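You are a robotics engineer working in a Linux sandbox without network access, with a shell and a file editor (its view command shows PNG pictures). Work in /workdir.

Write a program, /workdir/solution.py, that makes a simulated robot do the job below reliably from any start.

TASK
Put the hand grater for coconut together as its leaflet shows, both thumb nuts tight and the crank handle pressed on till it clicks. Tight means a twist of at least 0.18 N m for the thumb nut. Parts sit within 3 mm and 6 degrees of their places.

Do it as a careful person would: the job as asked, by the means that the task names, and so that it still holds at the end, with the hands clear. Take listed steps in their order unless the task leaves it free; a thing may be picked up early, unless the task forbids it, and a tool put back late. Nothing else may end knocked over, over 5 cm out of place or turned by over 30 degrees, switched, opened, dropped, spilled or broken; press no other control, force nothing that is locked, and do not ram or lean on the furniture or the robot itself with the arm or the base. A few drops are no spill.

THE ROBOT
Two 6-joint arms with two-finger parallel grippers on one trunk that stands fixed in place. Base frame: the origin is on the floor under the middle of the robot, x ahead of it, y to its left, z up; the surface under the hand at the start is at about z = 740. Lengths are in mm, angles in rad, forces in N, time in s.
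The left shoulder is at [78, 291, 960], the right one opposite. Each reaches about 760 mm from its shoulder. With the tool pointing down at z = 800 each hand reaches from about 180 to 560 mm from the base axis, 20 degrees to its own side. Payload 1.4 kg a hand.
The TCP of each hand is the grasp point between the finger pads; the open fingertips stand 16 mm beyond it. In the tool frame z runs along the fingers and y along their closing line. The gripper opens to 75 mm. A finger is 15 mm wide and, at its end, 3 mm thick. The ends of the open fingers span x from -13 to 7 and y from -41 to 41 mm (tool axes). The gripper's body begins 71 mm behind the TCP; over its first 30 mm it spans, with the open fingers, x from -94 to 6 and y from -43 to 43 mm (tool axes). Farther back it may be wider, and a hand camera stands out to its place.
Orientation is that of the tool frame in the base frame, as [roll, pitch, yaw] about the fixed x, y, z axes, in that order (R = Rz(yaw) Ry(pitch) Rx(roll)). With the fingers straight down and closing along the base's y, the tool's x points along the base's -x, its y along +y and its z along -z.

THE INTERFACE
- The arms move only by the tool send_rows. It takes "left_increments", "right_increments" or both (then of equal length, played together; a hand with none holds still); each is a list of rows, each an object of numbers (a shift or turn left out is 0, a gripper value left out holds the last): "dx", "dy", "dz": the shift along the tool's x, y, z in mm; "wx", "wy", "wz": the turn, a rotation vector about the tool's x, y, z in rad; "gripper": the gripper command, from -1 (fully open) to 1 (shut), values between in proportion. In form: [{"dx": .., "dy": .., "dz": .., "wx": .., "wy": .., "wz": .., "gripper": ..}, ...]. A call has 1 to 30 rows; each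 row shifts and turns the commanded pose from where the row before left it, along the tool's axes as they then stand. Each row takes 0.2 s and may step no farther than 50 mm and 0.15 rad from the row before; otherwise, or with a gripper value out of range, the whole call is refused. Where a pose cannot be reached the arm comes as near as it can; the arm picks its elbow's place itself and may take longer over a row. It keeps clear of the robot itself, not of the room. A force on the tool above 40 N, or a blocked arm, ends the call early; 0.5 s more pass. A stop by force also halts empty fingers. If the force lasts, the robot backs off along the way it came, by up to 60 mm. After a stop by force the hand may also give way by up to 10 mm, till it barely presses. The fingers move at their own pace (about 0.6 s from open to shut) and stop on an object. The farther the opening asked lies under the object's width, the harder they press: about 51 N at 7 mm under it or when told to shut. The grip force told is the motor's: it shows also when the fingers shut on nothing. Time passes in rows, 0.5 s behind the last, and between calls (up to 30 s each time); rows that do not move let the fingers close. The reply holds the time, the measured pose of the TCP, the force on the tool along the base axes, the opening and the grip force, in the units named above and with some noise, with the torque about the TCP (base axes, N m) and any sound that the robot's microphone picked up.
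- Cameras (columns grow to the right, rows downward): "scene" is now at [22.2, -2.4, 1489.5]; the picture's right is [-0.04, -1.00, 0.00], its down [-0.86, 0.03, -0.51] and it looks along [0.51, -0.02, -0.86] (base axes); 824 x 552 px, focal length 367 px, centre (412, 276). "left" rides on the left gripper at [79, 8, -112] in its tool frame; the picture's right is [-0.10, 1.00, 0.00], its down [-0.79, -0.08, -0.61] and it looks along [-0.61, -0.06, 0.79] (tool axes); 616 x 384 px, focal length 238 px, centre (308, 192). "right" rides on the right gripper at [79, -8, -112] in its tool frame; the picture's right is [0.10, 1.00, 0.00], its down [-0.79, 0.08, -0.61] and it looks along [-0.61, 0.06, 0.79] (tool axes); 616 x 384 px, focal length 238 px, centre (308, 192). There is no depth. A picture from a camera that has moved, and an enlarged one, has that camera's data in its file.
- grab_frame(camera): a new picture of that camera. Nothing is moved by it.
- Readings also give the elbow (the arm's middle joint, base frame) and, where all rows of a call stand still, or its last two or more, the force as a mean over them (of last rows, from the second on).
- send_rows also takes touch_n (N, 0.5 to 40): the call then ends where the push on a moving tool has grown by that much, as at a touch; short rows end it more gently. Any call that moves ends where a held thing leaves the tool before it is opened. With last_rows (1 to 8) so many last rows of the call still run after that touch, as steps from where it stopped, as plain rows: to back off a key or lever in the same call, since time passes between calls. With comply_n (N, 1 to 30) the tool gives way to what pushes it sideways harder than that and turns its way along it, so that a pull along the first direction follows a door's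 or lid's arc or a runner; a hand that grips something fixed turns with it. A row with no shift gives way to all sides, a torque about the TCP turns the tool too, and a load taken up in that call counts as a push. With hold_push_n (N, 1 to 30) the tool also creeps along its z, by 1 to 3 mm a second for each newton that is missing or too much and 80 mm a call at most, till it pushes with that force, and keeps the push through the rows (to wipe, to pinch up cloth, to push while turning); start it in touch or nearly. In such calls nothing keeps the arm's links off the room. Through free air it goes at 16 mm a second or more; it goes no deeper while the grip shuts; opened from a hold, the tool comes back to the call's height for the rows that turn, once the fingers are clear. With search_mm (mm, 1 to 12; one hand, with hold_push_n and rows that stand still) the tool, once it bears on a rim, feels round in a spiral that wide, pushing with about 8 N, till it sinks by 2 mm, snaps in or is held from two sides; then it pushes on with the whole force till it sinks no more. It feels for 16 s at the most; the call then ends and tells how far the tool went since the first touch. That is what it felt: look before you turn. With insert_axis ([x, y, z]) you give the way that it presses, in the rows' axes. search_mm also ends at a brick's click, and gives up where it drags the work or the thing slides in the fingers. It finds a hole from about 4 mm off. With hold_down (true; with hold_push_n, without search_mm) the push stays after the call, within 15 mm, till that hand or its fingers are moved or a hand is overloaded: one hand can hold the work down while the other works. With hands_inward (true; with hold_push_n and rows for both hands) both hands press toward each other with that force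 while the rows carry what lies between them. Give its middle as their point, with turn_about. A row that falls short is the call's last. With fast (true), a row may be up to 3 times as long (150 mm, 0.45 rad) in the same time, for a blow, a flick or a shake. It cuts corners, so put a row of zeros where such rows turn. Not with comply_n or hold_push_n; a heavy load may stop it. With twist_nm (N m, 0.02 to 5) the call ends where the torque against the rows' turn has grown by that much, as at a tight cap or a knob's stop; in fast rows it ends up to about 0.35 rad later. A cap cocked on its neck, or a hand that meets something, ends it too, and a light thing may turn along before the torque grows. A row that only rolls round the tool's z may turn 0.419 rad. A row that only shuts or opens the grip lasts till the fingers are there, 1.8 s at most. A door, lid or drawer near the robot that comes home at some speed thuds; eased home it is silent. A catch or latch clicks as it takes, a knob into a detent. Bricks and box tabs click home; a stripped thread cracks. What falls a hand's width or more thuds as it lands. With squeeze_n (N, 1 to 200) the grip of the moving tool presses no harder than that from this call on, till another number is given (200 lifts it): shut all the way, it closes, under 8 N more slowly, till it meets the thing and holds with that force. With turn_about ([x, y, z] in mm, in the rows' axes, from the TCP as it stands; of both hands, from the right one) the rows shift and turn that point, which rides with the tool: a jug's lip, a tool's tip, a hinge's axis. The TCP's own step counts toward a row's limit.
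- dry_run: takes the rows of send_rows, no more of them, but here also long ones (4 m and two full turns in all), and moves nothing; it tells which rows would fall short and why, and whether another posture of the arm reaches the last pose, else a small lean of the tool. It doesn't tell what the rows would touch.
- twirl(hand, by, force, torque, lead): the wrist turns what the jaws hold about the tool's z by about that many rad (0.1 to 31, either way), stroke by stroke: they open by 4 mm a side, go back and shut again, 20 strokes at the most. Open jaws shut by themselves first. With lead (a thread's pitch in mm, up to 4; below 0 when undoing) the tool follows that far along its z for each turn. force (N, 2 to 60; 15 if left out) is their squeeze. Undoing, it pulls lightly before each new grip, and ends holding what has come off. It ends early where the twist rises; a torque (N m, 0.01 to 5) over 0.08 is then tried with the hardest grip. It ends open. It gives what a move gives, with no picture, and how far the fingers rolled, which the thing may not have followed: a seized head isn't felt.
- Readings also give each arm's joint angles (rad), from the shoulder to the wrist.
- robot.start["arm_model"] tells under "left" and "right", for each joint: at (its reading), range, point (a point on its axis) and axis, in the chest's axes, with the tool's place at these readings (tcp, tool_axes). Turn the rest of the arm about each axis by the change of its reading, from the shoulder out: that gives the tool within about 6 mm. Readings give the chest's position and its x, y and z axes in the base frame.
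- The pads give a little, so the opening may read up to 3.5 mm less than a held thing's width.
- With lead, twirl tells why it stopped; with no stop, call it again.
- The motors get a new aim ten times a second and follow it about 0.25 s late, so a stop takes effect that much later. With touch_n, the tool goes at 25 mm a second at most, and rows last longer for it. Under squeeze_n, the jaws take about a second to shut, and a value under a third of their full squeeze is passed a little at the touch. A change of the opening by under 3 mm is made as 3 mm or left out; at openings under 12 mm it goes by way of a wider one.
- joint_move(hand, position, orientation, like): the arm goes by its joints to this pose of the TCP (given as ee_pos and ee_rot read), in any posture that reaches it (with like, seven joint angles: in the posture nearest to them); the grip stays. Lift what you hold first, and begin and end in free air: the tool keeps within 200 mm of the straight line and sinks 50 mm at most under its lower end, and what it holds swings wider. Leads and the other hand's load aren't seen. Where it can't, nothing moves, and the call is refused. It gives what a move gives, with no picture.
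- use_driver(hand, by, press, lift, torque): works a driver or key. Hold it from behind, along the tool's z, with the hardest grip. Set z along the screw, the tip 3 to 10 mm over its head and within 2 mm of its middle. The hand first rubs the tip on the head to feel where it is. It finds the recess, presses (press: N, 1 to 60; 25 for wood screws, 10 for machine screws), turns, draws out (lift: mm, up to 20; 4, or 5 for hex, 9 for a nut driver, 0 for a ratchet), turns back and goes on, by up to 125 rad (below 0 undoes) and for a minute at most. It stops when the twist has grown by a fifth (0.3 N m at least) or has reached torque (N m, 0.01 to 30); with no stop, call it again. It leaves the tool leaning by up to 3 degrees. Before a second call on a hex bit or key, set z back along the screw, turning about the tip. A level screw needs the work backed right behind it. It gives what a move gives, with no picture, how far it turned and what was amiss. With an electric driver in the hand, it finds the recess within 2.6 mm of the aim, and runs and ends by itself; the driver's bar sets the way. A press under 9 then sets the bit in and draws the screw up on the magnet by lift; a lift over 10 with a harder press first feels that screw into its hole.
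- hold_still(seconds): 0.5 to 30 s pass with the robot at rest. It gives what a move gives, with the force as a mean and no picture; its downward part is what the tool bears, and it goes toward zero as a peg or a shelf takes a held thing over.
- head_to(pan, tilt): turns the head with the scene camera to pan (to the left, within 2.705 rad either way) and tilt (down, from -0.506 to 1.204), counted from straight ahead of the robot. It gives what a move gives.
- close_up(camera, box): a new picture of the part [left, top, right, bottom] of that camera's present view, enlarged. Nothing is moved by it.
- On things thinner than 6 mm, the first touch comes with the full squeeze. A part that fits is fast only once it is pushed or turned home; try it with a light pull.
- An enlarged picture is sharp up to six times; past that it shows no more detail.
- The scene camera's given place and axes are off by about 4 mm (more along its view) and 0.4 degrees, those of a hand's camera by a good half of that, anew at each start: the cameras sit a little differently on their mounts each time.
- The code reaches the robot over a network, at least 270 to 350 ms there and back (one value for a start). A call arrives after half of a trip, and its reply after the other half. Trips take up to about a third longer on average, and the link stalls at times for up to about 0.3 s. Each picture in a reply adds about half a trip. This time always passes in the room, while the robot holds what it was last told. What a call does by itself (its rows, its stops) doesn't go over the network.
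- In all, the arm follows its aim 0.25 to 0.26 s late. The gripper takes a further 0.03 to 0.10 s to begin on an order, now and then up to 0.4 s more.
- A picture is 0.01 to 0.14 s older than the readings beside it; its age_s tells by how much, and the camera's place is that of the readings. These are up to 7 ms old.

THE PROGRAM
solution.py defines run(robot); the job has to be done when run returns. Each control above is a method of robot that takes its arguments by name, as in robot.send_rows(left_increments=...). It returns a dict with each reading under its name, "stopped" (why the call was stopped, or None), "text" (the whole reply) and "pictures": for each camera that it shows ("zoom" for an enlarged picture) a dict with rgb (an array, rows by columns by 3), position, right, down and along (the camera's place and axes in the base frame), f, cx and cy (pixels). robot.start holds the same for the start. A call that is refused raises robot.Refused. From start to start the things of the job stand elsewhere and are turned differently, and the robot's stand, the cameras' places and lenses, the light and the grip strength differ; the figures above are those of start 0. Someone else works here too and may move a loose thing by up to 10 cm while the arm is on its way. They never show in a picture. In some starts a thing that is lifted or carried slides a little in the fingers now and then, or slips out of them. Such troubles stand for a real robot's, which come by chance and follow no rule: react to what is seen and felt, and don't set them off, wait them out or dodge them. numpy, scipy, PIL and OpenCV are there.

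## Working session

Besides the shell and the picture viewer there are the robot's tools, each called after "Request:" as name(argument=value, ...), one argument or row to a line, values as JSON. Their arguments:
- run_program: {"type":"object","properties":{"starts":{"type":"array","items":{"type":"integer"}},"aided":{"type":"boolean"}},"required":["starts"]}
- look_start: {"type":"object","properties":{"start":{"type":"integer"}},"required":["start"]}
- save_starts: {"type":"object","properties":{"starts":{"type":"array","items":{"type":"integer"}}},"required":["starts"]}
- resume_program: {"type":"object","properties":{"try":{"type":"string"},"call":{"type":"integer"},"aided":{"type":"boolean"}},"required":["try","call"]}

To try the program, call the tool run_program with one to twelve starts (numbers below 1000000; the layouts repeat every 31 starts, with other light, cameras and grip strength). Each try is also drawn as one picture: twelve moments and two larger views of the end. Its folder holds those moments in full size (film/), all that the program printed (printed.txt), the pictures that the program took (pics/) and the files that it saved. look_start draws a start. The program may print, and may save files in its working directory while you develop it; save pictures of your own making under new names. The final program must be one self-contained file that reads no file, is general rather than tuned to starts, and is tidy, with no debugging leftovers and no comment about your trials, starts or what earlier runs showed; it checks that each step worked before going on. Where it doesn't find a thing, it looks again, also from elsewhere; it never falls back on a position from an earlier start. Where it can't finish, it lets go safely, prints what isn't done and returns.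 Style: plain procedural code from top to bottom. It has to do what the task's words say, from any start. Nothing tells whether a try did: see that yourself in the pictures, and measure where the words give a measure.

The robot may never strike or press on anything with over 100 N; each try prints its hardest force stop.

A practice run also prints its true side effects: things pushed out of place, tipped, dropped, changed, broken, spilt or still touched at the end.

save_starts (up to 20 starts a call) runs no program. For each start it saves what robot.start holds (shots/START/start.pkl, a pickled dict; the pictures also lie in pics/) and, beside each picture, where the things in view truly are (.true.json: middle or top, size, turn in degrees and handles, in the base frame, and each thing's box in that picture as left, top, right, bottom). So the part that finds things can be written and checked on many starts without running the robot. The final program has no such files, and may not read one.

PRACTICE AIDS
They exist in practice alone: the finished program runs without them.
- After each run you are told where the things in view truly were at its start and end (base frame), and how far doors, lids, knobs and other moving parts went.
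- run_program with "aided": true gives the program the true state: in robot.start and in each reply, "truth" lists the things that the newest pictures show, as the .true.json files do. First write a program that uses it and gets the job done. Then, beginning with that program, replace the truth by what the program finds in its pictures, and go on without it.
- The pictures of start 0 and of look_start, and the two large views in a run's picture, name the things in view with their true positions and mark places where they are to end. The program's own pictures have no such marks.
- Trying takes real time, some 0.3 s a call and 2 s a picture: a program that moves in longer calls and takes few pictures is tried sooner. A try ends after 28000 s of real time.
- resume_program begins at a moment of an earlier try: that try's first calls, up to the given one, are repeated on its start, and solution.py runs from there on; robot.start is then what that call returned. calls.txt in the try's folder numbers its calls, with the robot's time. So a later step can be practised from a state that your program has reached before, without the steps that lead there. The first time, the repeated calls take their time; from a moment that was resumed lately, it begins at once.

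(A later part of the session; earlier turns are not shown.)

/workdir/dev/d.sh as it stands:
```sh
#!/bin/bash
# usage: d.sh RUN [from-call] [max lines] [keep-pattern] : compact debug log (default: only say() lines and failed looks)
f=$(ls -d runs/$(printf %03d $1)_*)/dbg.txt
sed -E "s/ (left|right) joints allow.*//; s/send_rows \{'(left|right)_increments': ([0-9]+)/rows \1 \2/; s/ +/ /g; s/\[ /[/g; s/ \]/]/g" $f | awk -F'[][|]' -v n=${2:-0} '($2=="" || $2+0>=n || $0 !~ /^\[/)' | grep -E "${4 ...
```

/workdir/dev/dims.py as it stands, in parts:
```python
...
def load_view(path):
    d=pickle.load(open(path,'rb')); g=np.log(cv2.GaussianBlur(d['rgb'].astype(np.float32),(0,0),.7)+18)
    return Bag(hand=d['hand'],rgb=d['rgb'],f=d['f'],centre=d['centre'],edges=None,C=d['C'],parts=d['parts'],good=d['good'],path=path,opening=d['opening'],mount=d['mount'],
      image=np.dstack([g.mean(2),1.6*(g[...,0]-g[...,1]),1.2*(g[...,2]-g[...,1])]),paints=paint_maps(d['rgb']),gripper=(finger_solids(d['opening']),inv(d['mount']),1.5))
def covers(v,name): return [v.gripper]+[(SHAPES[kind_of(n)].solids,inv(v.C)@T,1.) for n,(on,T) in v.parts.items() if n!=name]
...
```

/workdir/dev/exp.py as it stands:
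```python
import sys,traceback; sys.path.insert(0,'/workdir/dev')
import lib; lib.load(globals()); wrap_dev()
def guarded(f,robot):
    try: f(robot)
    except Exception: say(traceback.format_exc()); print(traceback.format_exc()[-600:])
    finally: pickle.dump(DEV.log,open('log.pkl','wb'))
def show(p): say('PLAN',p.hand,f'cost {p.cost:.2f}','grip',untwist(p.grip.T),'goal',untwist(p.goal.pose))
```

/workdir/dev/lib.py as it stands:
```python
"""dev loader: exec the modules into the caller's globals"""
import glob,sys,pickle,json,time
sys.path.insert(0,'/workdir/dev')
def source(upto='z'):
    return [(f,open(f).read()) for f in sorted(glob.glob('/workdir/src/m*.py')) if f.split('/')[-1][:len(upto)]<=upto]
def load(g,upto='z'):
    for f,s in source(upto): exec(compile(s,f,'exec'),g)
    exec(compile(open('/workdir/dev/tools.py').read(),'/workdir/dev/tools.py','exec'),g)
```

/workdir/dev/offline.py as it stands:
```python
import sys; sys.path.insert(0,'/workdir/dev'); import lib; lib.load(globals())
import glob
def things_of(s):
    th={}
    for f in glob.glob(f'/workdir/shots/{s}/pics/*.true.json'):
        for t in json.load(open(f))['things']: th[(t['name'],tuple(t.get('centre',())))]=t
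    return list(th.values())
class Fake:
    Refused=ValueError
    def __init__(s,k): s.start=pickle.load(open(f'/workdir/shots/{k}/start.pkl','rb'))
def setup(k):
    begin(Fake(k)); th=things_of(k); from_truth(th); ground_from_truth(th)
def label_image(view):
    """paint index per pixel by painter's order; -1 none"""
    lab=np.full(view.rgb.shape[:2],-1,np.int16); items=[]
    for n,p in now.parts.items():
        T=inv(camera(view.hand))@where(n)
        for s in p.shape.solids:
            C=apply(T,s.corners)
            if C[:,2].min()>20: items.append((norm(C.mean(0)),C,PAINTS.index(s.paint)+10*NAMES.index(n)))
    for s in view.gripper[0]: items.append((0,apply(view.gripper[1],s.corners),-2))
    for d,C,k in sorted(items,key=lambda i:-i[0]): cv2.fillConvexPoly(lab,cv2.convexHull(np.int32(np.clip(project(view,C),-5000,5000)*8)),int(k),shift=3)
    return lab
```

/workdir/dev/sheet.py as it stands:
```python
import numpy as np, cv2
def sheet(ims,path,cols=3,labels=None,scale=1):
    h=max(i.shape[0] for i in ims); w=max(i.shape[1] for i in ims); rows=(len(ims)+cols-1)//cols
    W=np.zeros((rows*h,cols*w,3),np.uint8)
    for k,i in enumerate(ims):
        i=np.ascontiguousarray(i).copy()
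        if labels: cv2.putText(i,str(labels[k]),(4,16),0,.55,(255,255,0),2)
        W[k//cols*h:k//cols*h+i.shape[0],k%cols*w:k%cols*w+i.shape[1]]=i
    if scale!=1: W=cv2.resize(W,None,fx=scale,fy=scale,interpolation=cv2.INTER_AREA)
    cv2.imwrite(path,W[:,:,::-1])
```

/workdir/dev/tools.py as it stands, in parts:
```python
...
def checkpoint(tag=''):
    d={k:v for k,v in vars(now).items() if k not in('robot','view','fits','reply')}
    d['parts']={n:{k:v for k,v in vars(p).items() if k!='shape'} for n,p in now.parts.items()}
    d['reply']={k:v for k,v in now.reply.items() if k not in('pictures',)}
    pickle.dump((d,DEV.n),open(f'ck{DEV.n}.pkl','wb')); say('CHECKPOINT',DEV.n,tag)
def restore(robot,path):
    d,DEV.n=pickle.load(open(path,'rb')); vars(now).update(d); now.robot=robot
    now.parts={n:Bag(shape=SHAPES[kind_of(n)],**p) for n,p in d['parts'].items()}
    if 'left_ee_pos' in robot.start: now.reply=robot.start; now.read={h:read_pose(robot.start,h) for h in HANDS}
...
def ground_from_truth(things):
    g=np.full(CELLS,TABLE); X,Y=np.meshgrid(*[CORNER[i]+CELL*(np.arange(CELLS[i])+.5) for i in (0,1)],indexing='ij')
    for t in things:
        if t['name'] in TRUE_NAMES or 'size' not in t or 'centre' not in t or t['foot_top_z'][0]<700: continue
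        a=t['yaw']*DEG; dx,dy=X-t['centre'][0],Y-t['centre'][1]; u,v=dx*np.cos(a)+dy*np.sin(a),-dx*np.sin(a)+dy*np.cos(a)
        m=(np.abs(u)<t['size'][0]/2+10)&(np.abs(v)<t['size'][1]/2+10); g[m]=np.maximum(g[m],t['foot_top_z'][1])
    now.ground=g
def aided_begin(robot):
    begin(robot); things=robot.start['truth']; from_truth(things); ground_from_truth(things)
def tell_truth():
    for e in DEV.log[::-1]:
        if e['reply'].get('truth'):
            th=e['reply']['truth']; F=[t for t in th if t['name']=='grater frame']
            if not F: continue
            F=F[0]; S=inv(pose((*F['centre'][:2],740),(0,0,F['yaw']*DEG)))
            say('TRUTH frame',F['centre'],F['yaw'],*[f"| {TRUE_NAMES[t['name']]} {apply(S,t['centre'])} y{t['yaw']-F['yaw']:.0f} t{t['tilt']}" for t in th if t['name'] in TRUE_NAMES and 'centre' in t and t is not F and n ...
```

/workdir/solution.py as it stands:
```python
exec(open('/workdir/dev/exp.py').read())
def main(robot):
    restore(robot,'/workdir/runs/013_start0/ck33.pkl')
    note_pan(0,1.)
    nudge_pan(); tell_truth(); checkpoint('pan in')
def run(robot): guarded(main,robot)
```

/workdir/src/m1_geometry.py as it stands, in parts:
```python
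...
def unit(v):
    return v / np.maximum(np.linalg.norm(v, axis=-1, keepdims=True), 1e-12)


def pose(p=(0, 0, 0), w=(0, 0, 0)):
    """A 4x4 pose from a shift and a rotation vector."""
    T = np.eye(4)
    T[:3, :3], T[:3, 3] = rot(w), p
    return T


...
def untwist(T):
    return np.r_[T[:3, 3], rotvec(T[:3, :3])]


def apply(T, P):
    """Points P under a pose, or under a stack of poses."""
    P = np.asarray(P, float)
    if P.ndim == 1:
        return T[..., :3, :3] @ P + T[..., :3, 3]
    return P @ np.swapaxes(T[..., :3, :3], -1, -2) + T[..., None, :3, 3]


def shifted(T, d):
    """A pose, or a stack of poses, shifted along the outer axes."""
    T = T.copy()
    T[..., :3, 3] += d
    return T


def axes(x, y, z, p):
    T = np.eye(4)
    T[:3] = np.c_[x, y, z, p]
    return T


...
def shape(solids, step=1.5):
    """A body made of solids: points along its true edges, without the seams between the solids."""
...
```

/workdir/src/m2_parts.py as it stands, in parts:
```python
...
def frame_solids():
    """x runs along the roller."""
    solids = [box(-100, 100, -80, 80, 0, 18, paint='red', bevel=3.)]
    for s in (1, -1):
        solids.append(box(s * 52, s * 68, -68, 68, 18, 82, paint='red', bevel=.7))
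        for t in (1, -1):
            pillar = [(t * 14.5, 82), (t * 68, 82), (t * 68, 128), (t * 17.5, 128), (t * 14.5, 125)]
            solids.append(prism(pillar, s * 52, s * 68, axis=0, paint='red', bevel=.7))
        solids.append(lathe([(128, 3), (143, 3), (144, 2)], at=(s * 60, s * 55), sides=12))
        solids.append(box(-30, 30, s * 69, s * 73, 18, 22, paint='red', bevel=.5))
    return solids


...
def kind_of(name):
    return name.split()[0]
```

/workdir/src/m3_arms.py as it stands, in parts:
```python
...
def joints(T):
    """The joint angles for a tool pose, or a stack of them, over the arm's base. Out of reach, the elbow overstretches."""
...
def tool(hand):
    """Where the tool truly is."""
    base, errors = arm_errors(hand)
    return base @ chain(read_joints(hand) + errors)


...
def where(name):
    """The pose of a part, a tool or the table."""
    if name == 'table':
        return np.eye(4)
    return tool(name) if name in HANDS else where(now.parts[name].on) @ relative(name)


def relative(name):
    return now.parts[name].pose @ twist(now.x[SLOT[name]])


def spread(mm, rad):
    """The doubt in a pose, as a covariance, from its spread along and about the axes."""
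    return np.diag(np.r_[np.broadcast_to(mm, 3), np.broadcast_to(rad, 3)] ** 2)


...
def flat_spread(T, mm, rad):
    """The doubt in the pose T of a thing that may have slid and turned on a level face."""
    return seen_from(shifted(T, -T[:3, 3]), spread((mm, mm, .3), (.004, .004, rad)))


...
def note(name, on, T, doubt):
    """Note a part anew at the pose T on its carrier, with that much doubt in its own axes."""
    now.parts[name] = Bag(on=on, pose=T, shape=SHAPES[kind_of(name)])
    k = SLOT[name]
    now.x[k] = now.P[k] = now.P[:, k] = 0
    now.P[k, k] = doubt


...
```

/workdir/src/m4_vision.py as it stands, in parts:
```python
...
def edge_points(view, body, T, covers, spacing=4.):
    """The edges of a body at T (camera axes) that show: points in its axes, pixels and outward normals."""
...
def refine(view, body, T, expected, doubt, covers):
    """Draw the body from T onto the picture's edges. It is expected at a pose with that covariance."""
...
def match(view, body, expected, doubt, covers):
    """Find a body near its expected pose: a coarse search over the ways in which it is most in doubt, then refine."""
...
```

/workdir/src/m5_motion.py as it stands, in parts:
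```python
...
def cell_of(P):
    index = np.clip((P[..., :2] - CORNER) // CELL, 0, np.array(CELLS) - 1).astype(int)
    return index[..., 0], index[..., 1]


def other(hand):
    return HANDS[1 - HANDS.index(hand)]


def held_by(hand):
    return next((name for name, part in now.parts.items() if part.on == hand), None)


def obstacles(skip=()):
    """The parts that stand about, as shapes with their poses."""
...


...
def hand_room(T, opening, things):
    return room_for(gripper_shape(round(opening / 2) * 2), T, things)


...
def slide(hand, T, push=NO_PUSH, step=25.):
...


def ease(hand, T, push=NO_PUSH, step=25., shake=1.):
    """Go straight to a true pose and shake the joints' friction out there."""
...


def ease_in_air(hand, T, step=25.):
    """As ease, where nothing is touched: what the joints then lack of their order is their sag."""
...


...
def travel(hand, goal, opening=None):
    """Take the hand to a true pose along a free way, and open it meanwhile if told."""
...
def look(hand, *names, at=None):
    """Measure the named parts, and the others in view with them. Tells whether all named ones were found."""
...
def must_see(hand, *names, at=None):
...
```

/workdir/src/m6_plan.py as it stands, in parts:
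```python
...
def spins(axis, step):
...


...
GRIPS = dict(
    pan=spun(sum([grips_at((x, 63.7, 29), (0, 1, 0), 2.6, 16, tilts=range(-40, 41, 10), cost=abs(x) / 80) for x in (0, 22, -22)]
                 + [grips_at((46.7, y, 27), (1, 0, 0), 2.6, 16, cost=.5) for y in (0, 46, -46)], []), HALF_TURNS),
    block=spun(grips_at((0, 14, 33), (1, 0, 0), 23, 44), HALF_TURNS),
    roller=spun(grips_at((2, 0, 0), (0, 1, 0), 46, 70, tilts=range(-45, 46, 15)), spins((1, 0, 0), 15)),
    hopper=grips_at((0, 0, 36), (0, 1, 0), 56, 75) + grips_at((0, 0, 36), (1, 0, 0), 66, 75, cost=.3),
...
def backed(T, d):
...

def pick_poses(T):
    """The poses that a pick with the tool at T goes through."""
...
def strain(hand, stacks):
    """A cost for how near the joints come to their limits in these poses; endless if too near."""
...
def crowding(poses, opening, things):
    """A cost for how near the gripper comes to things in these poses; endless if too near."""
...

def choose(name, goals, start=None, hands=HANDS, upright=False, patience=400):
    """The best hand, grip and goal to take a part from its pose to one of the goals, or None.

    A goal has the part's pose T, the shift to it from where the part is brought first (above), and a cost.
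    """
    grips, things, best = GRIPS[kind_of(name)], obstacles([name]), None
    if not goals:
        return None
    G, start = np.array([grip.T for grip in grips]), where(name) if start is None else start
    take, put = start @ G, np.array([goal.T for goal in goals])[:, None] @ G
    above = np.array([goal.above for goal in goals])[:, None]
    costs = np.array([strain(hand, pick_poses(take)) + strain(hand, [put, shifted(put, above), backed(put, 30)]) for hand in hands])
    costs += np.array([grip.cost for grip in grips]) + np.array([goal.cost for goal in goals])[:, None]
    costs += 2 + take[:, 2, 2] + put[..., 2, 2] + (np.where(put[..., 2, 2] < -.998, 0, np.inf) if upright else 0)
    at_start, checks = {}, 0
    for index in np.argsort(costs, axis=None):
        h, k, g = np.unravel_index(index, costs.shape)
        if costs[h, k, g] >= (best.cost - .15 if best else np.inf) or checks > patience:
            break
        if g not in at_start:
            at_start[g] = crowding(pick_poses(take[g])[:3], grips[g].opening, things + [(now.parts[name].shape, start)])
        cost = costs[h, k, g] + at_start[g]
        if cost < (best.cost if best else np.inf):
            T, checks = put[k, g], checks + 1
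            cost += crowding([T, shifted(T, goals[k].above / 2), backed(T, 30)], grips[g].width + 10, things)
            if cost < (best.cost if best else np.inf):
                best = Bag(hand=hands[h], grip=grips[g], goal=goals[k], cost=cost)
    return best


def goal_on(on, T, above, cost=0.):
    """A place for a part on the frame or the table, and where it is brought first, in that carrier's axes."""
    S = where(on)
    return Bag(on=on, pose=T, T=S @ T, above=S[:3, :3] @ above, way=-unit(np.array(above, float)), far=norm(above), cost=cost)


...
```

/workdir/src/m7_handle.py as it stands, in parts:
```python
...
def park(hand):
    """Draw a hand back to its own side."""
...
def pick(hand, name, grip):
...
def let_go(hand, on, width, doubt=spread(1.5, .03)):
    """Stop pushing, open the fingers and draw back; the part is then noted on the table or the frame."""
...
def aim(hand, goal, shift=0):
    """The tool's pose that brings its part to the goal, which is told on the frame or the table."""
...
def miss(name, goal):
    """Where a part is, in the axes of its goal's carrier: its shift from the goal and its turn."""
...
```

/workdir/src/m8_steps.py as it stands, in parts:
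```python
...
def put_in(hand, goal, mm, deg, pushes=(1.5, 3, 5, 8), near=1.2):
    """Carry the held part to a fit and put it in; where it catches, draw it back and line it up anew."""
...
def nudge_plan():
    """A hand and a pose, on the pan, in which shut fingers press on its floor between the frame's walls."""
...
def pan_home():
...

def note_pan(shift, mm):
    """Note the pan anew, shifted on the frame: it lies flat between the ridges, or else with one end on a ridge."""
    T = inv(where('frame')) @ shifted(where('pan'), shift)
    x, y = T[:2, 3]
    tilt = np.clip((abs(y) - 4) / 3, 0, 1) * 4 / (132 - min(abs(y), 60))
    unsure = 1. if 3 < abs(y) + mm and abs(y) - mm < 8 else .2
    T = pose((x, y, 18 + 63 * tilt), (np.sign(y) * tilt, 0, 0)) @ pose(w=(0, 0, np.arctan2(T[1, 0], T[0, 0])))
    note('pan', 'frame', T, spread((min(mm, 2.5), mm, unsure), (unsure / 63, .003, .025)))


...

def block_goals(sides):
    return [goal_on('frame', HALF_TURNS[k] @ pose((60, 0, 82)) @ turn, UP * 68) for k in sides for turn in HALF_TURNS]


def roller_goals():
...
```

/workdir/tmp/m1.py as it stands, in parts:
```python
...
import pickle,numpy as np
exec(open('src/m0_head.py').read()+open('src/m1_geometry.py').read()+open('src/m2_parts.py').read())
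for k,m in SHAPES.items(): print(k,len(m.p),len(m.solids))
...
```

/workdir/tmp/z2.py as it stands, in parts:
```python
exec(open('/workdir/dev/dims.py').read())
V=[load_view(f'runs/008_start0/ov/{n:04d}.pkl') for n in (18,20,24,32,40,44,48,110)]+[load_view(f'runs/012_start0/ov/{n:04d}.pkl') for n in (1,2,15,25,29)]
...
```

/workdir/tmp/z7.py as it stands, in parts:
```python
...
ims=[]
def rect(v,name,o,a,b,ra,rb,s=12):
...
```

```bash
cd /workdir; cat > tmp/z8.py <<'E'
exec(open('/workdir/tmp/z7.py').read().split("if __name__")[0])
for r,n in (('014',46),('014',49),('013',57),('013',66)):
    v=load_view(f'runs/{r}_start0/ov/{n:04d}.pkl')
    for x in (-30,30): ims.append(rect(v,'frame',(x,0,0),np.array([0,1,0]),np.array([0,0,1]),(55,85),(8,33)))
sheet(ims,'tmp/a.png',4)
E
python tmp/z8.py
```

```text
[ -7.92 120.02 109.33]
[ -7.92 120.02 109.33]
[-10.08 119.18 127.16]
[-10.08 119.18 127.16]
[-15.2  130.47 105.14]
[-15.2  130.47 105.14]
[-12.89 130.49 125.31]
[-12.89 130.49 125.31]
```

View /workdir/tmp/a.png

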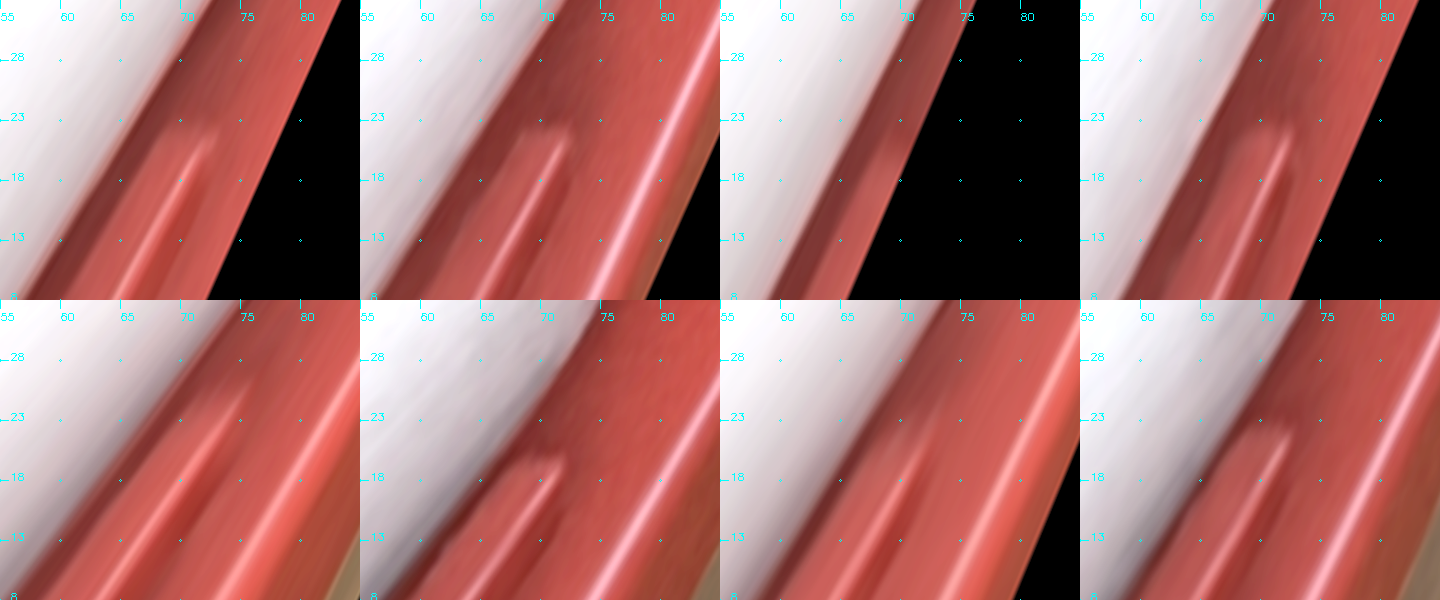

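```bash
cd /workdir; cat > tmp/z9.py <<'E'
exec(open('/workdir/dev/dims.py').read())
ims=[]
for r,n,truth in (('014',38,'raised 38'),('014',44,'raised 4'),('014',46,'raised 2.3'),('014',49,'raised 2.3'),('013',43,'flat 2'),('013',45,'flat -2'),('013',57,'flat 0'),('013',66,'flat 1')):
    v=load_view(f'runs/{r}_start0/ov/{n:04d}.pkl')
    F=inv(v.C)@v.parts['frame'][1]; F=refine(v,SHAPES['frame'],F,F,spread(1.5,.01),covers(v,'frame')).T
    P=inv(v.parts['frame'][1])@v.parts['pan'][1]; out=[]
    cov=[v.gripper,(SHAPES['frame'].solids,F,.3)]
    for raised in (0,1):
        y=P[1,3] if n==38 else 2.5*raised
        tilt=raised*4.5/(132-y)
        T=pose((P[0,3],y,18+65*tilt),(tilt,0,0))@pose(w=(0,0,np.arctan2(P[1,0],P[0,0])))
        f=match(v,SHAPES['pan'],F@T,spread((2,2,.2),(.003,.003,.02)),cov)
        d=untwist(inv(F)@f.T); out.append(f'{raised}: q{f.quality:.3f} {d[:3]} {d[3:]/DEG}')
        if n in(49,66):
            im=cv2.resize(v.rgb,None,fx=2,fy=2,interpolation=cv2.INTER_CUBIC); p=edge_points(v,SHAPES['pan'],f.T,cov,spacing=3)
            for x,y in (p.u+.5)*2-.5: cv2.circle(im,(int(round(x)),int(round(y))),1,(255,0,255))
            ims.append(im[:500,300:1000])
    print(r,n,truth,*out)
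sheet(ims,'tmp/a.png',2)
E
python tmp/z9.py
```

```text
014 38 raised 38 0: q0.435 [-7.11 32.46 17.92] [-0.06 -0.01 -0.06] 1: q0.594 [-2.4  39.33 21.47] [ 2.64 -0.05  0.08]
014 44 raised 4 0: q0.605 [ 1.08  1.54 18.46] [ 1.02  0.11 -0.76] 1: q0.688 [-1.33  5.03 20.15] [ 2.   -0.08 -0.4 ]
014 46 raised 2.3 0: q0.590 [ 1.08 -0.45 18.31] [ 0.94  0.06 -0.68] 1: q0.623 [-1.58  1.54 20.17] [ 1.23 -0.06 -0.36]
014 49 raised 2.3 0: q0.590 [ 0.28  0.1  18.23] [ 0.83 -0.02 -0.76] 1: q0.607 [-1.45  1.84 20.02] [ 1.35 -0.01 -0.54]
013 43 flat 2 0: q0.617 [ 0.64  2.36 17.49] [-0.08 -0.09  0.17] 1: q0.599 [-0.3   8.33 20.11] [ 1.67 -0.06  0.29]
013 45 flat -2 0: q0.584 [ 1.   -2.28 17.67] [ 0.1   0.03 -0.4 ] 1: q0.581 [ 0.13  4.56 20.47] [ 2.31 -0.08 -0.14]
013 57 flat 0 0: q0.681 [-4.34  2.23 17.73] [-0.24 -0.03  1.63] 1: q0.636 [-8.5   9.32 20.16] [ 1.83 -0.23  2.23]
013 66 flat 1 0: q0.630 [-3.1   1.69 17.61] [-0.15 -0.08  0.64] 1: q0.632 [-3.9   7.93 20.29] [2.12 0.01 0.6 ]
```

View /workdir/tmp/a.png

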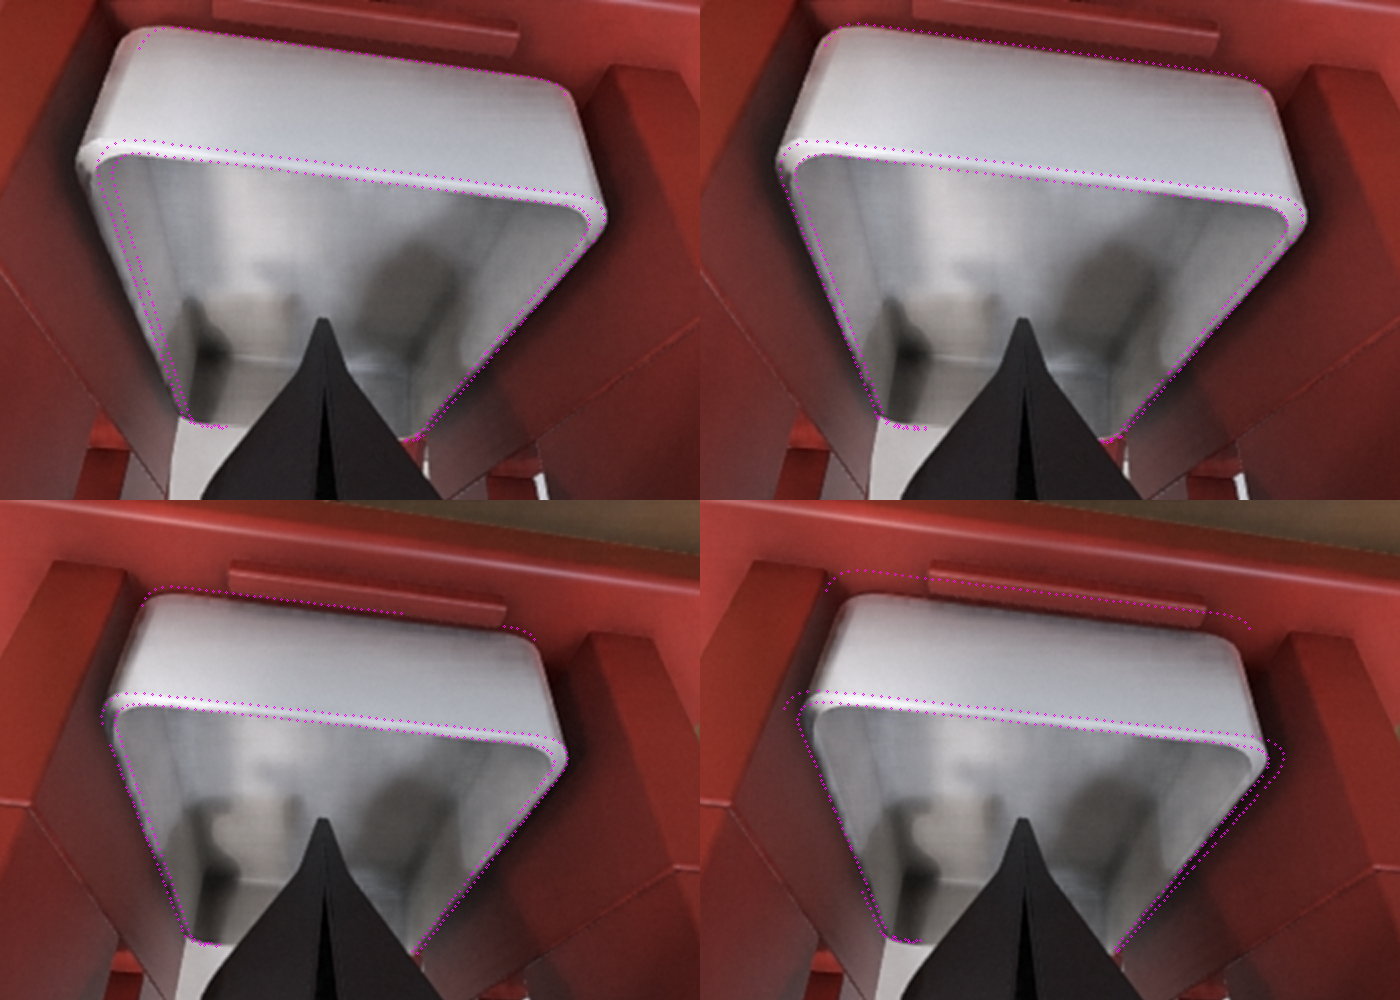

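```bash
cd /workdir; python - <<'E'
s=open('src/m8_steps.py').read()
a=s.index('def note_pan'); b=s.index('def block_goals')
s=s[:a]+'''def note_pan(shift, mm, ridge):
    """Note the pan anew, shifted on the frame: with one end on the ridge at that side (1 or -1), or flat (0)."""
    T = inv(where('frame')) @ shifted(where('pan'), shift)
    y = ridge * max(ridge * T[1, 3], 2.5) if ridge else np.clip(T[1, 3], -2, 2)
    tilt = 4.5 / (132 - min(abs(y), 60)) * ridge
    T = pose((T[0, 3], y, 18 + 65 * abs(tilt)), (tilt, 0, 0)) @ pose(w=(0, 0, np.arctan2(T[1, 0], T[0, 0])))
    note('pan', 'frame', T, spread((min(mm, 2.5), mm if ridge else 1.5, .2), (.003, .003, .025)))


def pan_ridge():
    """The side at which the pan is seen to lie on a ridge, or 0."""
    lean = relative('pan')[1, 2]
    return -np.sign(lean) * (abs(lean) > .55 * DEG)


def nudge_pan(force=3.):
    """Press on the pan's floor, draw the pan off the ridge and up to the other one, then to the middle."""
    plan, home = nudge_plan(), goal_on('frame', pan_home(), UP)
    hand = plan.hand
    say('nudge', hand, plan.cost, untwist(plan.T))
    park(other(hand))

    def tip():
        return where('frame') @ shifted(home.pose, miss('pan', home)[0]) @ plan.T

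    def way_home():
        return where('frame')[:3, :3] @ (miss('pan', home)[0] * (-1, -1, 0))

    travel(hand, backed(tip(), 50), 0)
    must_see(hand, 'pan', 'frame')
    ease_in_air(hand, shifted(tip(), UP * 8), step=15.)
    must_see(hand, 'pan', 'frame')
    ease(hand, tip(), -UP * force, step=5.)
    look(hand, 'pan', 'frame')
    turned, friction = tool(hand)[:3, :3].T, 1.8
    for _ in range(12):
        way, ridge, before = way_home(), pan_ridge(), tool(hand)[:3, 3]
        say('pan', rel('pan'), 'friction', friction, 'tip', (inv(where('pan')) @ tool(hand))[:3, 3])
        if norm(way) < 1. and not ridge:
            break
        last = ridge and norm(way) < 22
        step = way - where('frame')[:3, 1] * ridge * 6 if last else way * min(1, 25 / norm(way), 1 - 8 * abs(ridge) / norm(way))
        ease(hand, axes(*turned, before + step), unit(step) * friction - UP * force, step=5.)
        moved = (tool(hand)[:3, 3] - before) * (1, 1, 0)
        note_pan(moved, 1 + .3 * norm(moved), 0 if last else ridge)
        look(hand, 'pan', 'frame')
        if not last:
            friction = np.clip(friction + np.clip(.25 * (step - way + way_home()) @ unit(step), -.6, .6), 0, 4)
    here = axes(*turned, tool(hand)[:3, 3])
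    ease(hand, here, shake=.7)
    slide(hand, shifted(here, UP * 20), step=8.)
    note_pan(0, 1.5, pan_ridge())
    must_see(hand, 'pan', 'frame')
    say('pan', rel('pan'))
    slide(hand, backed(tip(), 50))


'''+s[b:]
open('src/m8_steps.py','w').write(s)
s=open('src/m2_parts.py').read()
s=s.replace("box(-30, 30, s * 69, s * 73, 18, 22, paint='red', bevel=.5)","box(-30, 30, s * 67.5, s * 73, 18, 22.3, paint='red', bevel=.8)")
open('src/m2_parts.py','w').write(s)
E
sed -i 's/note_pan(0,1.)/note_pan(0,1.,1)/' solution.py
```

```text
(no output)
```

Request:
resume_program(
  try="013_start0",
  call=33,
  aided=true,
)

```text
start 0: the program ran to its end; ended at 87 s after 17 calls; force stops 0; side effects: none; picture: runs/015_start0/film.png
truly, at the start (base frame, mm): grater frame middle [530.0, -22.0, 812.0], turned 92.0 degrees; catch pan middle [368.0, 225.0, 758.0], turned -90.0 degrees; bearing block middle [275.0, 215.0, 762.0], turned -5.0 degrees; bearing block middle [325.0, 140.0, 762.0], turned 84.0 degrees; pinned roller middle [394.0, 20.0, 763.0], turned -180.0 degrees; feed hopper middle [523.0, 172.0, 765.0], turned -88.0 degrees; wooden pusher middle [318.0, -29.0, 781.0], turned 83.0 degrees; crank handle middle [378.0, -194.0, 753.0], turned 6.0 degrees; thumb nut middle [497.0, -184.0, 754.0], turned -178.0 degrees; thumb nut middle [604.0, -231.0, 754.0], turned -161.0 degrees; flour box middle [363.0, -460.0, 760.0], turned 0.0 degrees; coconut milk brick middle [343.0, -370.0, 758.0], turned 2.0 degrees; brown carton left bottom flap middle [343.0, -615.0, 749.0], turned to 0.0 degrees (shut 90.0, open 0.0); pandan paste box middle [438.0, -365.0, 757.0], turned -87.0 degrees; brown carton front bottom flap middle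 [339.0, -650.0, 742.0], turned to 0.0 degrees (shut 90.0, open 0.0); brown carton left wall middle [433.0, -615.0, 749.0], turned to 2.0 degrees (shut 90.0, open 0.0)
truly, at the end (base frame, mm): grater frame middle [530.0, -22.0, 812.0], turned 92.0 degrees; catch pan middle [530.0, -22.0, 776.0], turned 92.0 degrees; bearing block middle [275.0, 215.0, 762.0], turned -5.0 degrees; bearing block middle [325.0, 140.0, 762.0], turned 84.0 degrees; pinned roller middle [394.0, 20.0, 763.0], turned -180.0 degrees; feed hopper middle [523.0, 172.0, 765.0], turned -88.0 degrees; wooden pusher middle [318.0, -29.0, 781.0], turned 83.0 degrees; crank handle middle [378.0, -194.0, 753.0], turned 6.0 degrees; thumb nut middle [497.0, -184.0, 754.0], turned -178.0 degrees; thumb nut middle [604.0, -231.0, 754.0], turned -161.0 degrees; grater leaflet middle [755.0, -37.0, 873.0], turned -87.0 degrees; shipping label middle [553.0, -360.0, 815.0], turned -90.0 degrees; label feeder middle [579.0, -360.0, 777.0], turned -90.0 degrees
truly, parts that move: brown carton left bottom flap turns from 90 (shut) to 0 (open) degrees: 0 at the start, 0 to 0 on the way, 0 at the end; brown carton front bottom flap turns from 90 (shut) to 0 (open) degrees: 0 at the start, 0 to 0 on the way, 0 at the end; brown carton left wall turns from 90 (shut) to 0 (open) degrees: 2 at the start, 2 to 2 on the way, 2 at the end
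```

```bash
cd /workdir; dev/d.sh 15 0 40 "\] pan|TRUTH|CHECK"
```

```text
[40|71] pan [-2.66 38.35 21.51 2.08 0.01 -0.22] friction 1.8 tip [0.6 10.65 22.32]
[42|75] pan [-2.59 13.36 20.55 1.77 -0.06 -0.68] friction 1.8151824932564324 tip [0.24 7.71 22.91]
[44|78] pan [-1.37 1.71 17.86 -0. -0.03 -0.76] friction 1.8151824932564324 tip [-0.78 -1.6 23.03]
[46|81] pan [-0.22 0.86 17.88 -0.02 -0.05 -0.58] friction 2.0172419502331103 tip [-0.39 -2.47 22.87]
[49|85] pan [-0.24 0.72 17.86 -0.04 -0.04 -0.7]
[50|87] TRUTH frame [530.0, -22.0, 812.0] 92.0 | pan [0. 0. 36.] y0 t0
[50|87] CHECKPOINT 50 pan in
```

```bash
cd /workdir; sed -i 's/ridge \* 6 if last/ridge * 9 if last/; s/def nudge_pan(force=3.)/def nudge_pan(force=3.5)/; s/\.T, 1\.8$/.T, 2./' src/m8_steps.py; cat > tmp/p2.py <<'E'
exec(open('/workdir/dev/offline.py').read())
class R: start={}; Refused=ValueError
restore(R,'/workdir/runs/013_start0/ck92.pkl')
name='block 2'; print(where(name)[:3,3], rel('block 1'))
grips=GRIPS['block']; G=np.array([g.T for g in grips]); take=where(name)@G
things=obstacles([name])
for hand in HANDS:
  for goal in block_goals([0]):
    put=goal.T@G
    a=strain(hand,pick_poses(take)); b=strain(hand,[put,shifted(put,goal.above),backed(put,30)])
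    for g in np.flatnonzero(np.isfinite(b)):
        print(hand,goal.T[:3,3],g,'tilt',np.degrees(np.arccos(-put[g,2,2])).round(),a[g].round(2),b[g].round(2),np.degrees(joints(inv(ARM_BASE[hand])@take[g])).round(), [round(hand_room(T,44,things),1) for T in pick_poses(take[g])[:3]], round(hand_room(put[g],33,things),1))
E
python tmp/p2.py | head -40
```

```text
[324.78 140.71 739.85] [-59.79  -0.23  81.49  -1.2   -1.21 179.23]
left [528.03  38.45 822.77] 0 tilt 60.0 inf 0.04 [-48.  30. 168. -70. -35. -24.] [np.float64(-45.2), np.float64(-64.5), np.float64(-76.6)] 5.8
left [528.03  38.45 822.77] 1 tilt 50.0 inf 0.02 [-44.  18. 163. -44. -28. -26.] [np.float64(-47.1), np.float64(-57.3), np.float64(-57.0)] 8.0
left [528.03  38.45 822.77] 2 tilt 40.0 1.02 0.03 [-40.  14. 155. -24. -21. -27.] [np.float64(-37.9), np.float64(-40.5), np.float64(-35.8)] 8.0
left [528.03  38.45 822.77] 3 tilt 30.0 0.52 0.09 [-37.  14. 147.  -7. -15. -27.] [np.float64(-24.4), np.float64(-24.9), np.float64(-5.8)] 8.0
left [528.03  38.45 822.77] 4 tilt 20.0 0.26 0.46 [-34.  18. 138.   7.  -9. -26.] [np.float64(-9.9), np.float64(1.0), np.float64(22.1)] 8.0
left [528.03  38.45 822.77] 39 tilt 60.0 inf 0.03 [-43.  30. 163. -68. -31. -21.] [np.float64(-17.3), np.float64(-36.7), np.float64(-56.1)] -3.7
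left [528.03  38.45 822.77] 40 tilt 50.0 inf 0.02 [-40.  21. 158. -43. -25. -23.] [np.float64(-19.3), np.float64(-36.5), np.float64(-45.1)] 8.0
left [528.03  38.45 822.77] 41 tilt 40.0 0.77 0.05 [-37.  17. 150. -23. -19. -24.] [np.float64(-15.9), np.float64(-24.4), np.float64(-24.0)] 8.0
left [528.03  38.45 822.77] 42 tilt 30.0 0.37 0.21 [-34.  18. 141.  -6. -13. -24.] [np.float64(-7.3), np.float64(-6.6), np.float64(-5.8)] 8.0
left [528.03  38.45 822.77] 13 tilt 60.0 inf 0.03 [-25.  66.  70. 102.  16. 171.] [np.float64(-15.1), np.float64(-3.8), np.float64(-11.6)] -3.7
left [528.03  38.45 822.77] 14 tilt 50.0 inf 0.02 [-26.  56.  83.  89.  15. 167.] [np.float64(5.0), np.float64(-5.3), np.float64(-5.3)] 8.0
left [528.03  38.45 822.77] 15 tilt 40.0 inf 0.05 [-27.  47.  95.  76.  13. 164.] [np.float64(14.2), np.float64(14.6), np.float64(16.9)] 8.0
left [528.03  38.45 822.77] 16 tilt 30.0 inf 0.21 [-29.  38. 107.  63.  11. 160.] [np.float64(15.0), 25.0, 25.0] 8.0
left [528.03  38.45 822.77] 26 tilt 60.0 inf 0.04 [-24.  73.  56. 110.  15. 171.] [np.float64(-15.1), np.float64(-3.8), np.float64(-7.7)] 5.8
left [528.03  38.45 822.77] 27 tilt 50.0 inf 0.02 [-24.  61.  72.  95.  14. 168.] [np.float64(-11.5), np.float64(-11.5), np.float64(-6.9)] 8.0
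left [528.03  38.45 822.77] 28 tilt 40.0 inf 0.03 [-26.  51.  86.  81.  12. 165.] [np.float64(-2.6), np.float64(2.7), np.float64(15.0)] 8.0
left [528.03  38.45 822.77] 29 tilt 30.0 inf 0.09 [-27.  42.  98.  68.  10. 162.] [np.float64(11.0), np.float64(22.8), 25.0] 8.0
left [528.03  38.45 822.77] 30 tilt 20.0 inf 0.46 [-29.  34. 110.  54.   7. 159.] [np.float64(15.1), 25.0, 25.0] 8.0
right [528.03  38.45 822.77] 0 tilt 60.0 0.04 0.02 [74. 58. 79. 27. 59. 72.] [np.float64(-45.2), np.float64(-64.5), np.float64(-76.6)] 5.8
right [528.03  38.45 822.77] 1 tilt 50.0 0.04 0.04 [72. 56. 77. 33. 49. 72.] [np.float64(-47.1), np.float64(-57.3), np.float64(-57.0)] 8.0
right [528.03  38.45 822.77] 2 tilt 40.0 0.06 0.16 [69. 56. 72. 39. 38. 71.] [np.float64(-37.9), np.float64(-40.5), np.float64(-35.8)] 8.0
right [528.03  38.45 822.77] 39 tilt 60.0 0.04 0.03 [71. 58. 80. 22. 58. 66.] [np.float64(-17.3), np.float64(-36.7), np.float64(-56.1)] -3.7
right [528.03  38.45 822.77] 40 tilt 50.0 0.05 0.08 [68. 57. 76. 30. 48. 67.] [np.float64(-19.3), np.float64(-36.5), np.float64(-45.1)] 8.0
right [528.03  38.45 822.77] 41 tilt 40.0 0.07 0.45 [66. 58. 70. 38. 38. 67.] [np.float64(-15.9), np.float64(-24.4), np.float64(-24.0)] 8.0
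right [528.03  38.45 822.77] 13 tilt 60.0 inf 0.03 [  49.   91.  -54.  119.  -45. -144.] [np.float64(-15.1), np.float64(-3.8), np.float64(-11.6)] -3.7
right [528.03  38.45 822.77] 14 tilt 50.0 inf 0.08 [  51.   89.  -43.  110.  -40. -135.] [np.float64(5.0), np.float64(-5.3), np.float64(-5.3)] 8.0
right [528.03  38.45 822.77] 15 tilt 40.0 inf 0.45 [  53.   86.  -30.  103.  -34. -127.] [np.float64(14.2), np.float64(14.6), np.float64(16.9)] 8.0
right [528.03  38.45 822.77] 26 tilt 60.0 inf 0.02 [  47.   91.  -62.  121.  -44. -146.] [np.float64(-15.1), np.float64(-3.8), np.float64(-7.7)] 5.8
right [528.03  38.45 822.77] 27 tilt 50.0 inf 0.04 [  49.   89.  -51.  112.  -39. -137.] [np.float64(-11.5), np.float64(-11.5), np.float64(-6.9)] 8.0
right [528.03  38.45 822.77] 28 tilt 40.0 inf 0.16 [  51.   86.  -39.  104.  -33. -130.] [np.float64(-2.6), np.float64(2.7), np.float64(15.0)] 8.0
```

```bash
cd /workdir; python - <<'E'
exec(open('/workdir/dev/offline.py').read())
for k in (0,2,7,12):
    print(k,[(t['name'],t.get('centre',t.get('top')),t.get('size'),t.get('yaw')) for t in things_of(k) if t['name'] not in TRUE_NAMES and ('table' in t['name'] or 'desk' in t['name'] or 'bench' in t['name'] or 'top' in t)])
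print({t['name'] for k in range(20) for t in things_of(k)})
E
```

```text
0 []
2 []
7 []
12 []
{'pandan paste box', 'feed hopper', 'pinned roller', 'brown carton left bottom flap', 'flour box', 'grater frame', 'wooden pusher', 'shipping label', 'brown carton back wall', 'brown carton back bottom flap', 'brown carton left wall', 'bearing block', 'catch pan', 'grater leaflet', 'brown carton', 'label feeder', 'brown carton left top flap', 'coconut milk brick', 'thumb nut', 'brown carton front bottom flap', 'brown carton front top flap', 'crank handle'}
```

```bash
cd /workdir; cat >> src/m6_plan.py <<'E'
def footprint(body, T, grow=0):
    """The cells under a body at T."""
    cells = np.zeros(CELLS, np.uint8)
    corners = (apply(T, body.corners)[:, 1::-1] - CORNER[::-1]) / CELL - .5
    cv2.fillConvexPoly(cells, cv2.convexHull(np.int32(corners * 16)), 1, shift=4)
    return cv2.dilate(cells, np.ones((2 * grow + 1,) * 2)) > 0


def elbow_room(things):
    """For each cell, how far off the table's edge, the clutter and the things are."""
    free = now.table & (now.ground <= TABLE) & ~np.any([footprint(*thing) for thing in things] + [~now.table], 0)
    return cv2.distanceTransform(np.uint8(free), cv2.DIST_L2, 5) * CELL


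def spots(name, start, keep_clear=False):
    """Free places on the table for a part that stands as at start."""
    body, found = now.parts[name].shape, []
    room = np.where(keep_clear, 0, elbow_room(obstacles([name])))
    middle = apply(start, body.corners.mean(0)) * (1, 1, 0)
    places = np.stack(np.meshgrid(np.arange(200, 700, 25), np.arange(-700, 701, 25), [0]), -1).reshape(-1, 3)
    places = places[(room[cell_of(places)] > 30) & (np.hypot(places[:, 0] - 60, np.abs(places[:, 1]) - 300) < 560)]
    for turn in spins(UP, 30):
        T = turn @ shifted(start, -middle)
        least = room[cell_of(apply(T, body.dots[::3]) + places[:, None])].min(1)
        found += [goal_on('table', shifted(T, p), UP * 30, 3 * np.exp(-free / 20) + norm(p - middle) / 500)
                  for p, free in zip(places, least) if free >= 25]
    return found


def relay(name, goals, keep_clear=False):
    """A plan that sets a part down where it can be taken anew for one of the goals, or None."""
    grips, things = GRIPS[kind_of(name)], obstacles([name])
    G, places = np.array([grip.T for grip in grips]), spots(name, where(name), keep_clear)
    if not places or not goals:
        return None
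    ends = put_costs(grips, goals, HANDS)
    for h, g in zip(*np.nonzero(np.isfinite(ends.min(1)))):
        k = ends[h, :, g].argmin()
        ends[h, :, g] += crowding(put_poses(goals[k], grips[g]), grips[g].width + 10, things)
    ends = ends.min(1)
    useful = np.argsort(ends.min(0))[:24]
    take = np.array([place.T for place in places])[:, None] @ G[useful]
    again = np.min([take_costs(hand, take) + ends[h, useful] for h, hand in enumerate(HANDS)], (0, 2))
    for place, cost in zip(places, again):
        place.cost += cost
    places = sorted((place for place in places if place.cost < np.inf), key=lambda place: place.cost)
    for _ in range(12):
        plan = choose(name, places[:150] + places[150::1 + len(places) // 150])
        if not plan or choose(name, goals, start=plan.goal.T):
            return plan
        places = [place for place in places if gap(place.T, plan.goal.T) @ np.array([1, 80]) > 60]
    return None


E
python - <<'E'
s=open('/workdir/src/m6_plan.py').read()
a=s.index('def choose('); b=s.index('def goal_on')
s=s[:a]+'''def put_poses(goal, grip):
    T = goal.T @ grip.T
    return [T, shifted(T, goal.above / 2), backed(T, 30)]


def take_costs(hand, take):
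    """What it costs in strain and lean to pick with the tool at each of a stack of poses."""
    near = apply(take, np.array([(109., 0, -96), (109, 0, -139), (-98, 0, -215), (-97, 0, -53)]))
    blocked = (near[..., 2] < np.where(near[..., 0] < PLATFORM.front + 15, PLATFORM.top + 10, TABLE + 5)).any(-1)
    return np.where(blocked, np.inf, strain(hand, pick_poses(take)) + 1 + take[..., 2, 2])


def put_costs(grips, goals, hands):
    """What it costs in strain and lean to put a part down: for each hand, goal and grip."""
    put = np.array([goal.T for goal in goals])[:, None] @ np.array([grip.T for grip in grips])
    above = np.array([goal.above for goal in goals])[:, None]
    return (np.array([strain(hand, [put, shifted(put, above), backed(put, 30)]) for hand in hands]) + 1 + put[..., 2, 2]
            + np.array([grip.cost for grip in grips]) + np.array([goal.cost for goal in goals])[:, None])


def choose(name, goals, start=None, hands=HANDS, grips=None, patience=300):
    """The best hand, grip and goal to take a part from its pose to one of the goals, or None."""
    grips, things, best = grips or GRIPS[kind_of(name)], obstacles([name]), None
    if not goals:
        return None
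    start = where(name) if start is None else start
    take = start @ np.array([grip.T for grip in grips])
    costs = put_costs(grips, goals, hands) + np.array([take_costs(hand, take) for hand in hands])[:, None]
    at_start, checks = {}, 0
    for index in np.argsort(costs, axis=None):
        h, k, g = np.unravel_index(index, costs.shape)
        if costs[h, k, g] >= (best.cost - .15 if best else np.inf) or checks > patience:
            break
        if g not in at_start:
            at_start[g] = crowding(pick_poses(take[g])[:3], grips[g].opening, things + [(now.parts[name].shape, start)])
        cost = costs[h, k, g] + at_start[g]
        if cost < (best.cost if best else np.inf):
            checks += 1
            cost += crowding(put_poses(goals[k], grips[g]), grips[g].width + 10, things)
            if cost < (best.cost if best else np.inf):
                best = Bag(hand=hands[h], grip=grips[g], goal=goals[k], cost=cost)
    return best


'''+s[b:]
open('/workdir/src/m6_plan.py','w').write(s)
s=open('/workdir/src/m7_handle.py').read()
s+='''

def put_down(hand, goal, width):
    """Set the held part down on the table."""
    name = held_by(hand)
    travel(hand, aim(hand, goal, goal.above))
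    must_see(hand, name)
    ease_in_air(hand, aim(hand, goal, UP * 8), step=12.)
    must_see(hand, name)
    ease(hand, aim(hand, goal), -UP * 2.5, step=6.)
    look(hand, name)
    let_go(hand, 'table', width)
    T = shifted(goal.pose, (where(name)[:3, 3] - goal.pose[:3, 3]) * (1, 1, 0))
    note(name, 'table', T, flat_spread(T, 2.5, .04))
    must_see(hand, name)


'''
open('/workdir/src/m7_handle.py','w').write(s)
s=open('/workdir/dev/tools.py').read()
s=s.replace("    now.ground=g\n","    now.ground=g; crude_table()\n")
s+='''def crude_table():
    now.table=np.zeros(CELLS,np.uint8); P=np.concatenate([apply(where(n),p.shape.corners) for n,p in now.parts.items()]+[[[240,-700,0],[700,-700,0]]])
    cv2.fillConvexPoly(now.table,cv2.convexHull(np.int32((P[:,1::-1]-CORNER[::-1])/CELL)),1); now.table=now.table>0
'''
open('/workdir/dev/tools.py','w').write(s)
E
cat > tmp/p2.py <<'E'
exec(open('/workdir/dev/offline.py').read())
class R: start={}; Refused=ValueError
restore(R,'/workdir/runs/013_start0/ck92.pkl'); crude_table()
t=time.time(); p=relay('block 2',block_goals([0])); print(time.time()-t,p.hand,p.cost,untwist(p.goal.T),untwist(p.grip.T))
E
python tmp/p2.py
```

```text
0.24626731872558594 left 2.6742060754144035 [ 350.03 -125.01  739.85   -0.     -0.      1.46] [ -0.   -12.12  32.32   2.03   2.03  -0.36]
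```

```bash
cd /workdir; cat > solution.py <<'E'
exec(open('/workdir/dev/exp.py').read())
def main(robot):
    restore(robot,'/workdir/runs/015_start0/ck50.pkl'); crude_table()
    sides=[0,1]
    for n in ('block 1','block 2'):
        p=choose(n,block_goals(sides))
        if not p:
            p=relay(n,block_goals(sides)); show(p); pick(p.hand,n,p.grip); put_down(p.hand,p.goal,23); say(n,where(n)[:3,3]); p=choose(n,block_goals(sides))
        show(p); h=p.hand; sides.remove(int(p.goal.pose[0,3]<0))
        pick(h,n,p.grip); say('in hand',untwist(relative(n)@p.grip.T))
        put_in(h,p.goal,.8,1.)
        let_go(h,'frame',23); look(h,n,'frame'); say(n,rel(n)); tell_truth(); checkpoint(n+' in')
    n='roller'; p=choose(n,[g for g in roller_goals() if g.T[1,0]<0]); show(p); h=p.hand
    pick(h,n,p.grip); say('in hand',untwist(relative(n)@p.grip.T)); checkpoint('roller held')
    put_in(h,p.goal,.8,1.)
    let_go(h,'frame',46); look(h,n,'frame'); say(n,rel(n)); tell_truth(); checkpoint(n+' in')
def run(robot): guarded(main,robot)
E
head -3 runs/015_start0/calls.txt; tail -2 runs/015_start0/calls.txt
```

```text
1 0.2 s grab_frame
2 0.9 s grab_frame
3 3.8 s send_rows
49 85.7 s grab_frame
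50 87.2 s send_rows
```

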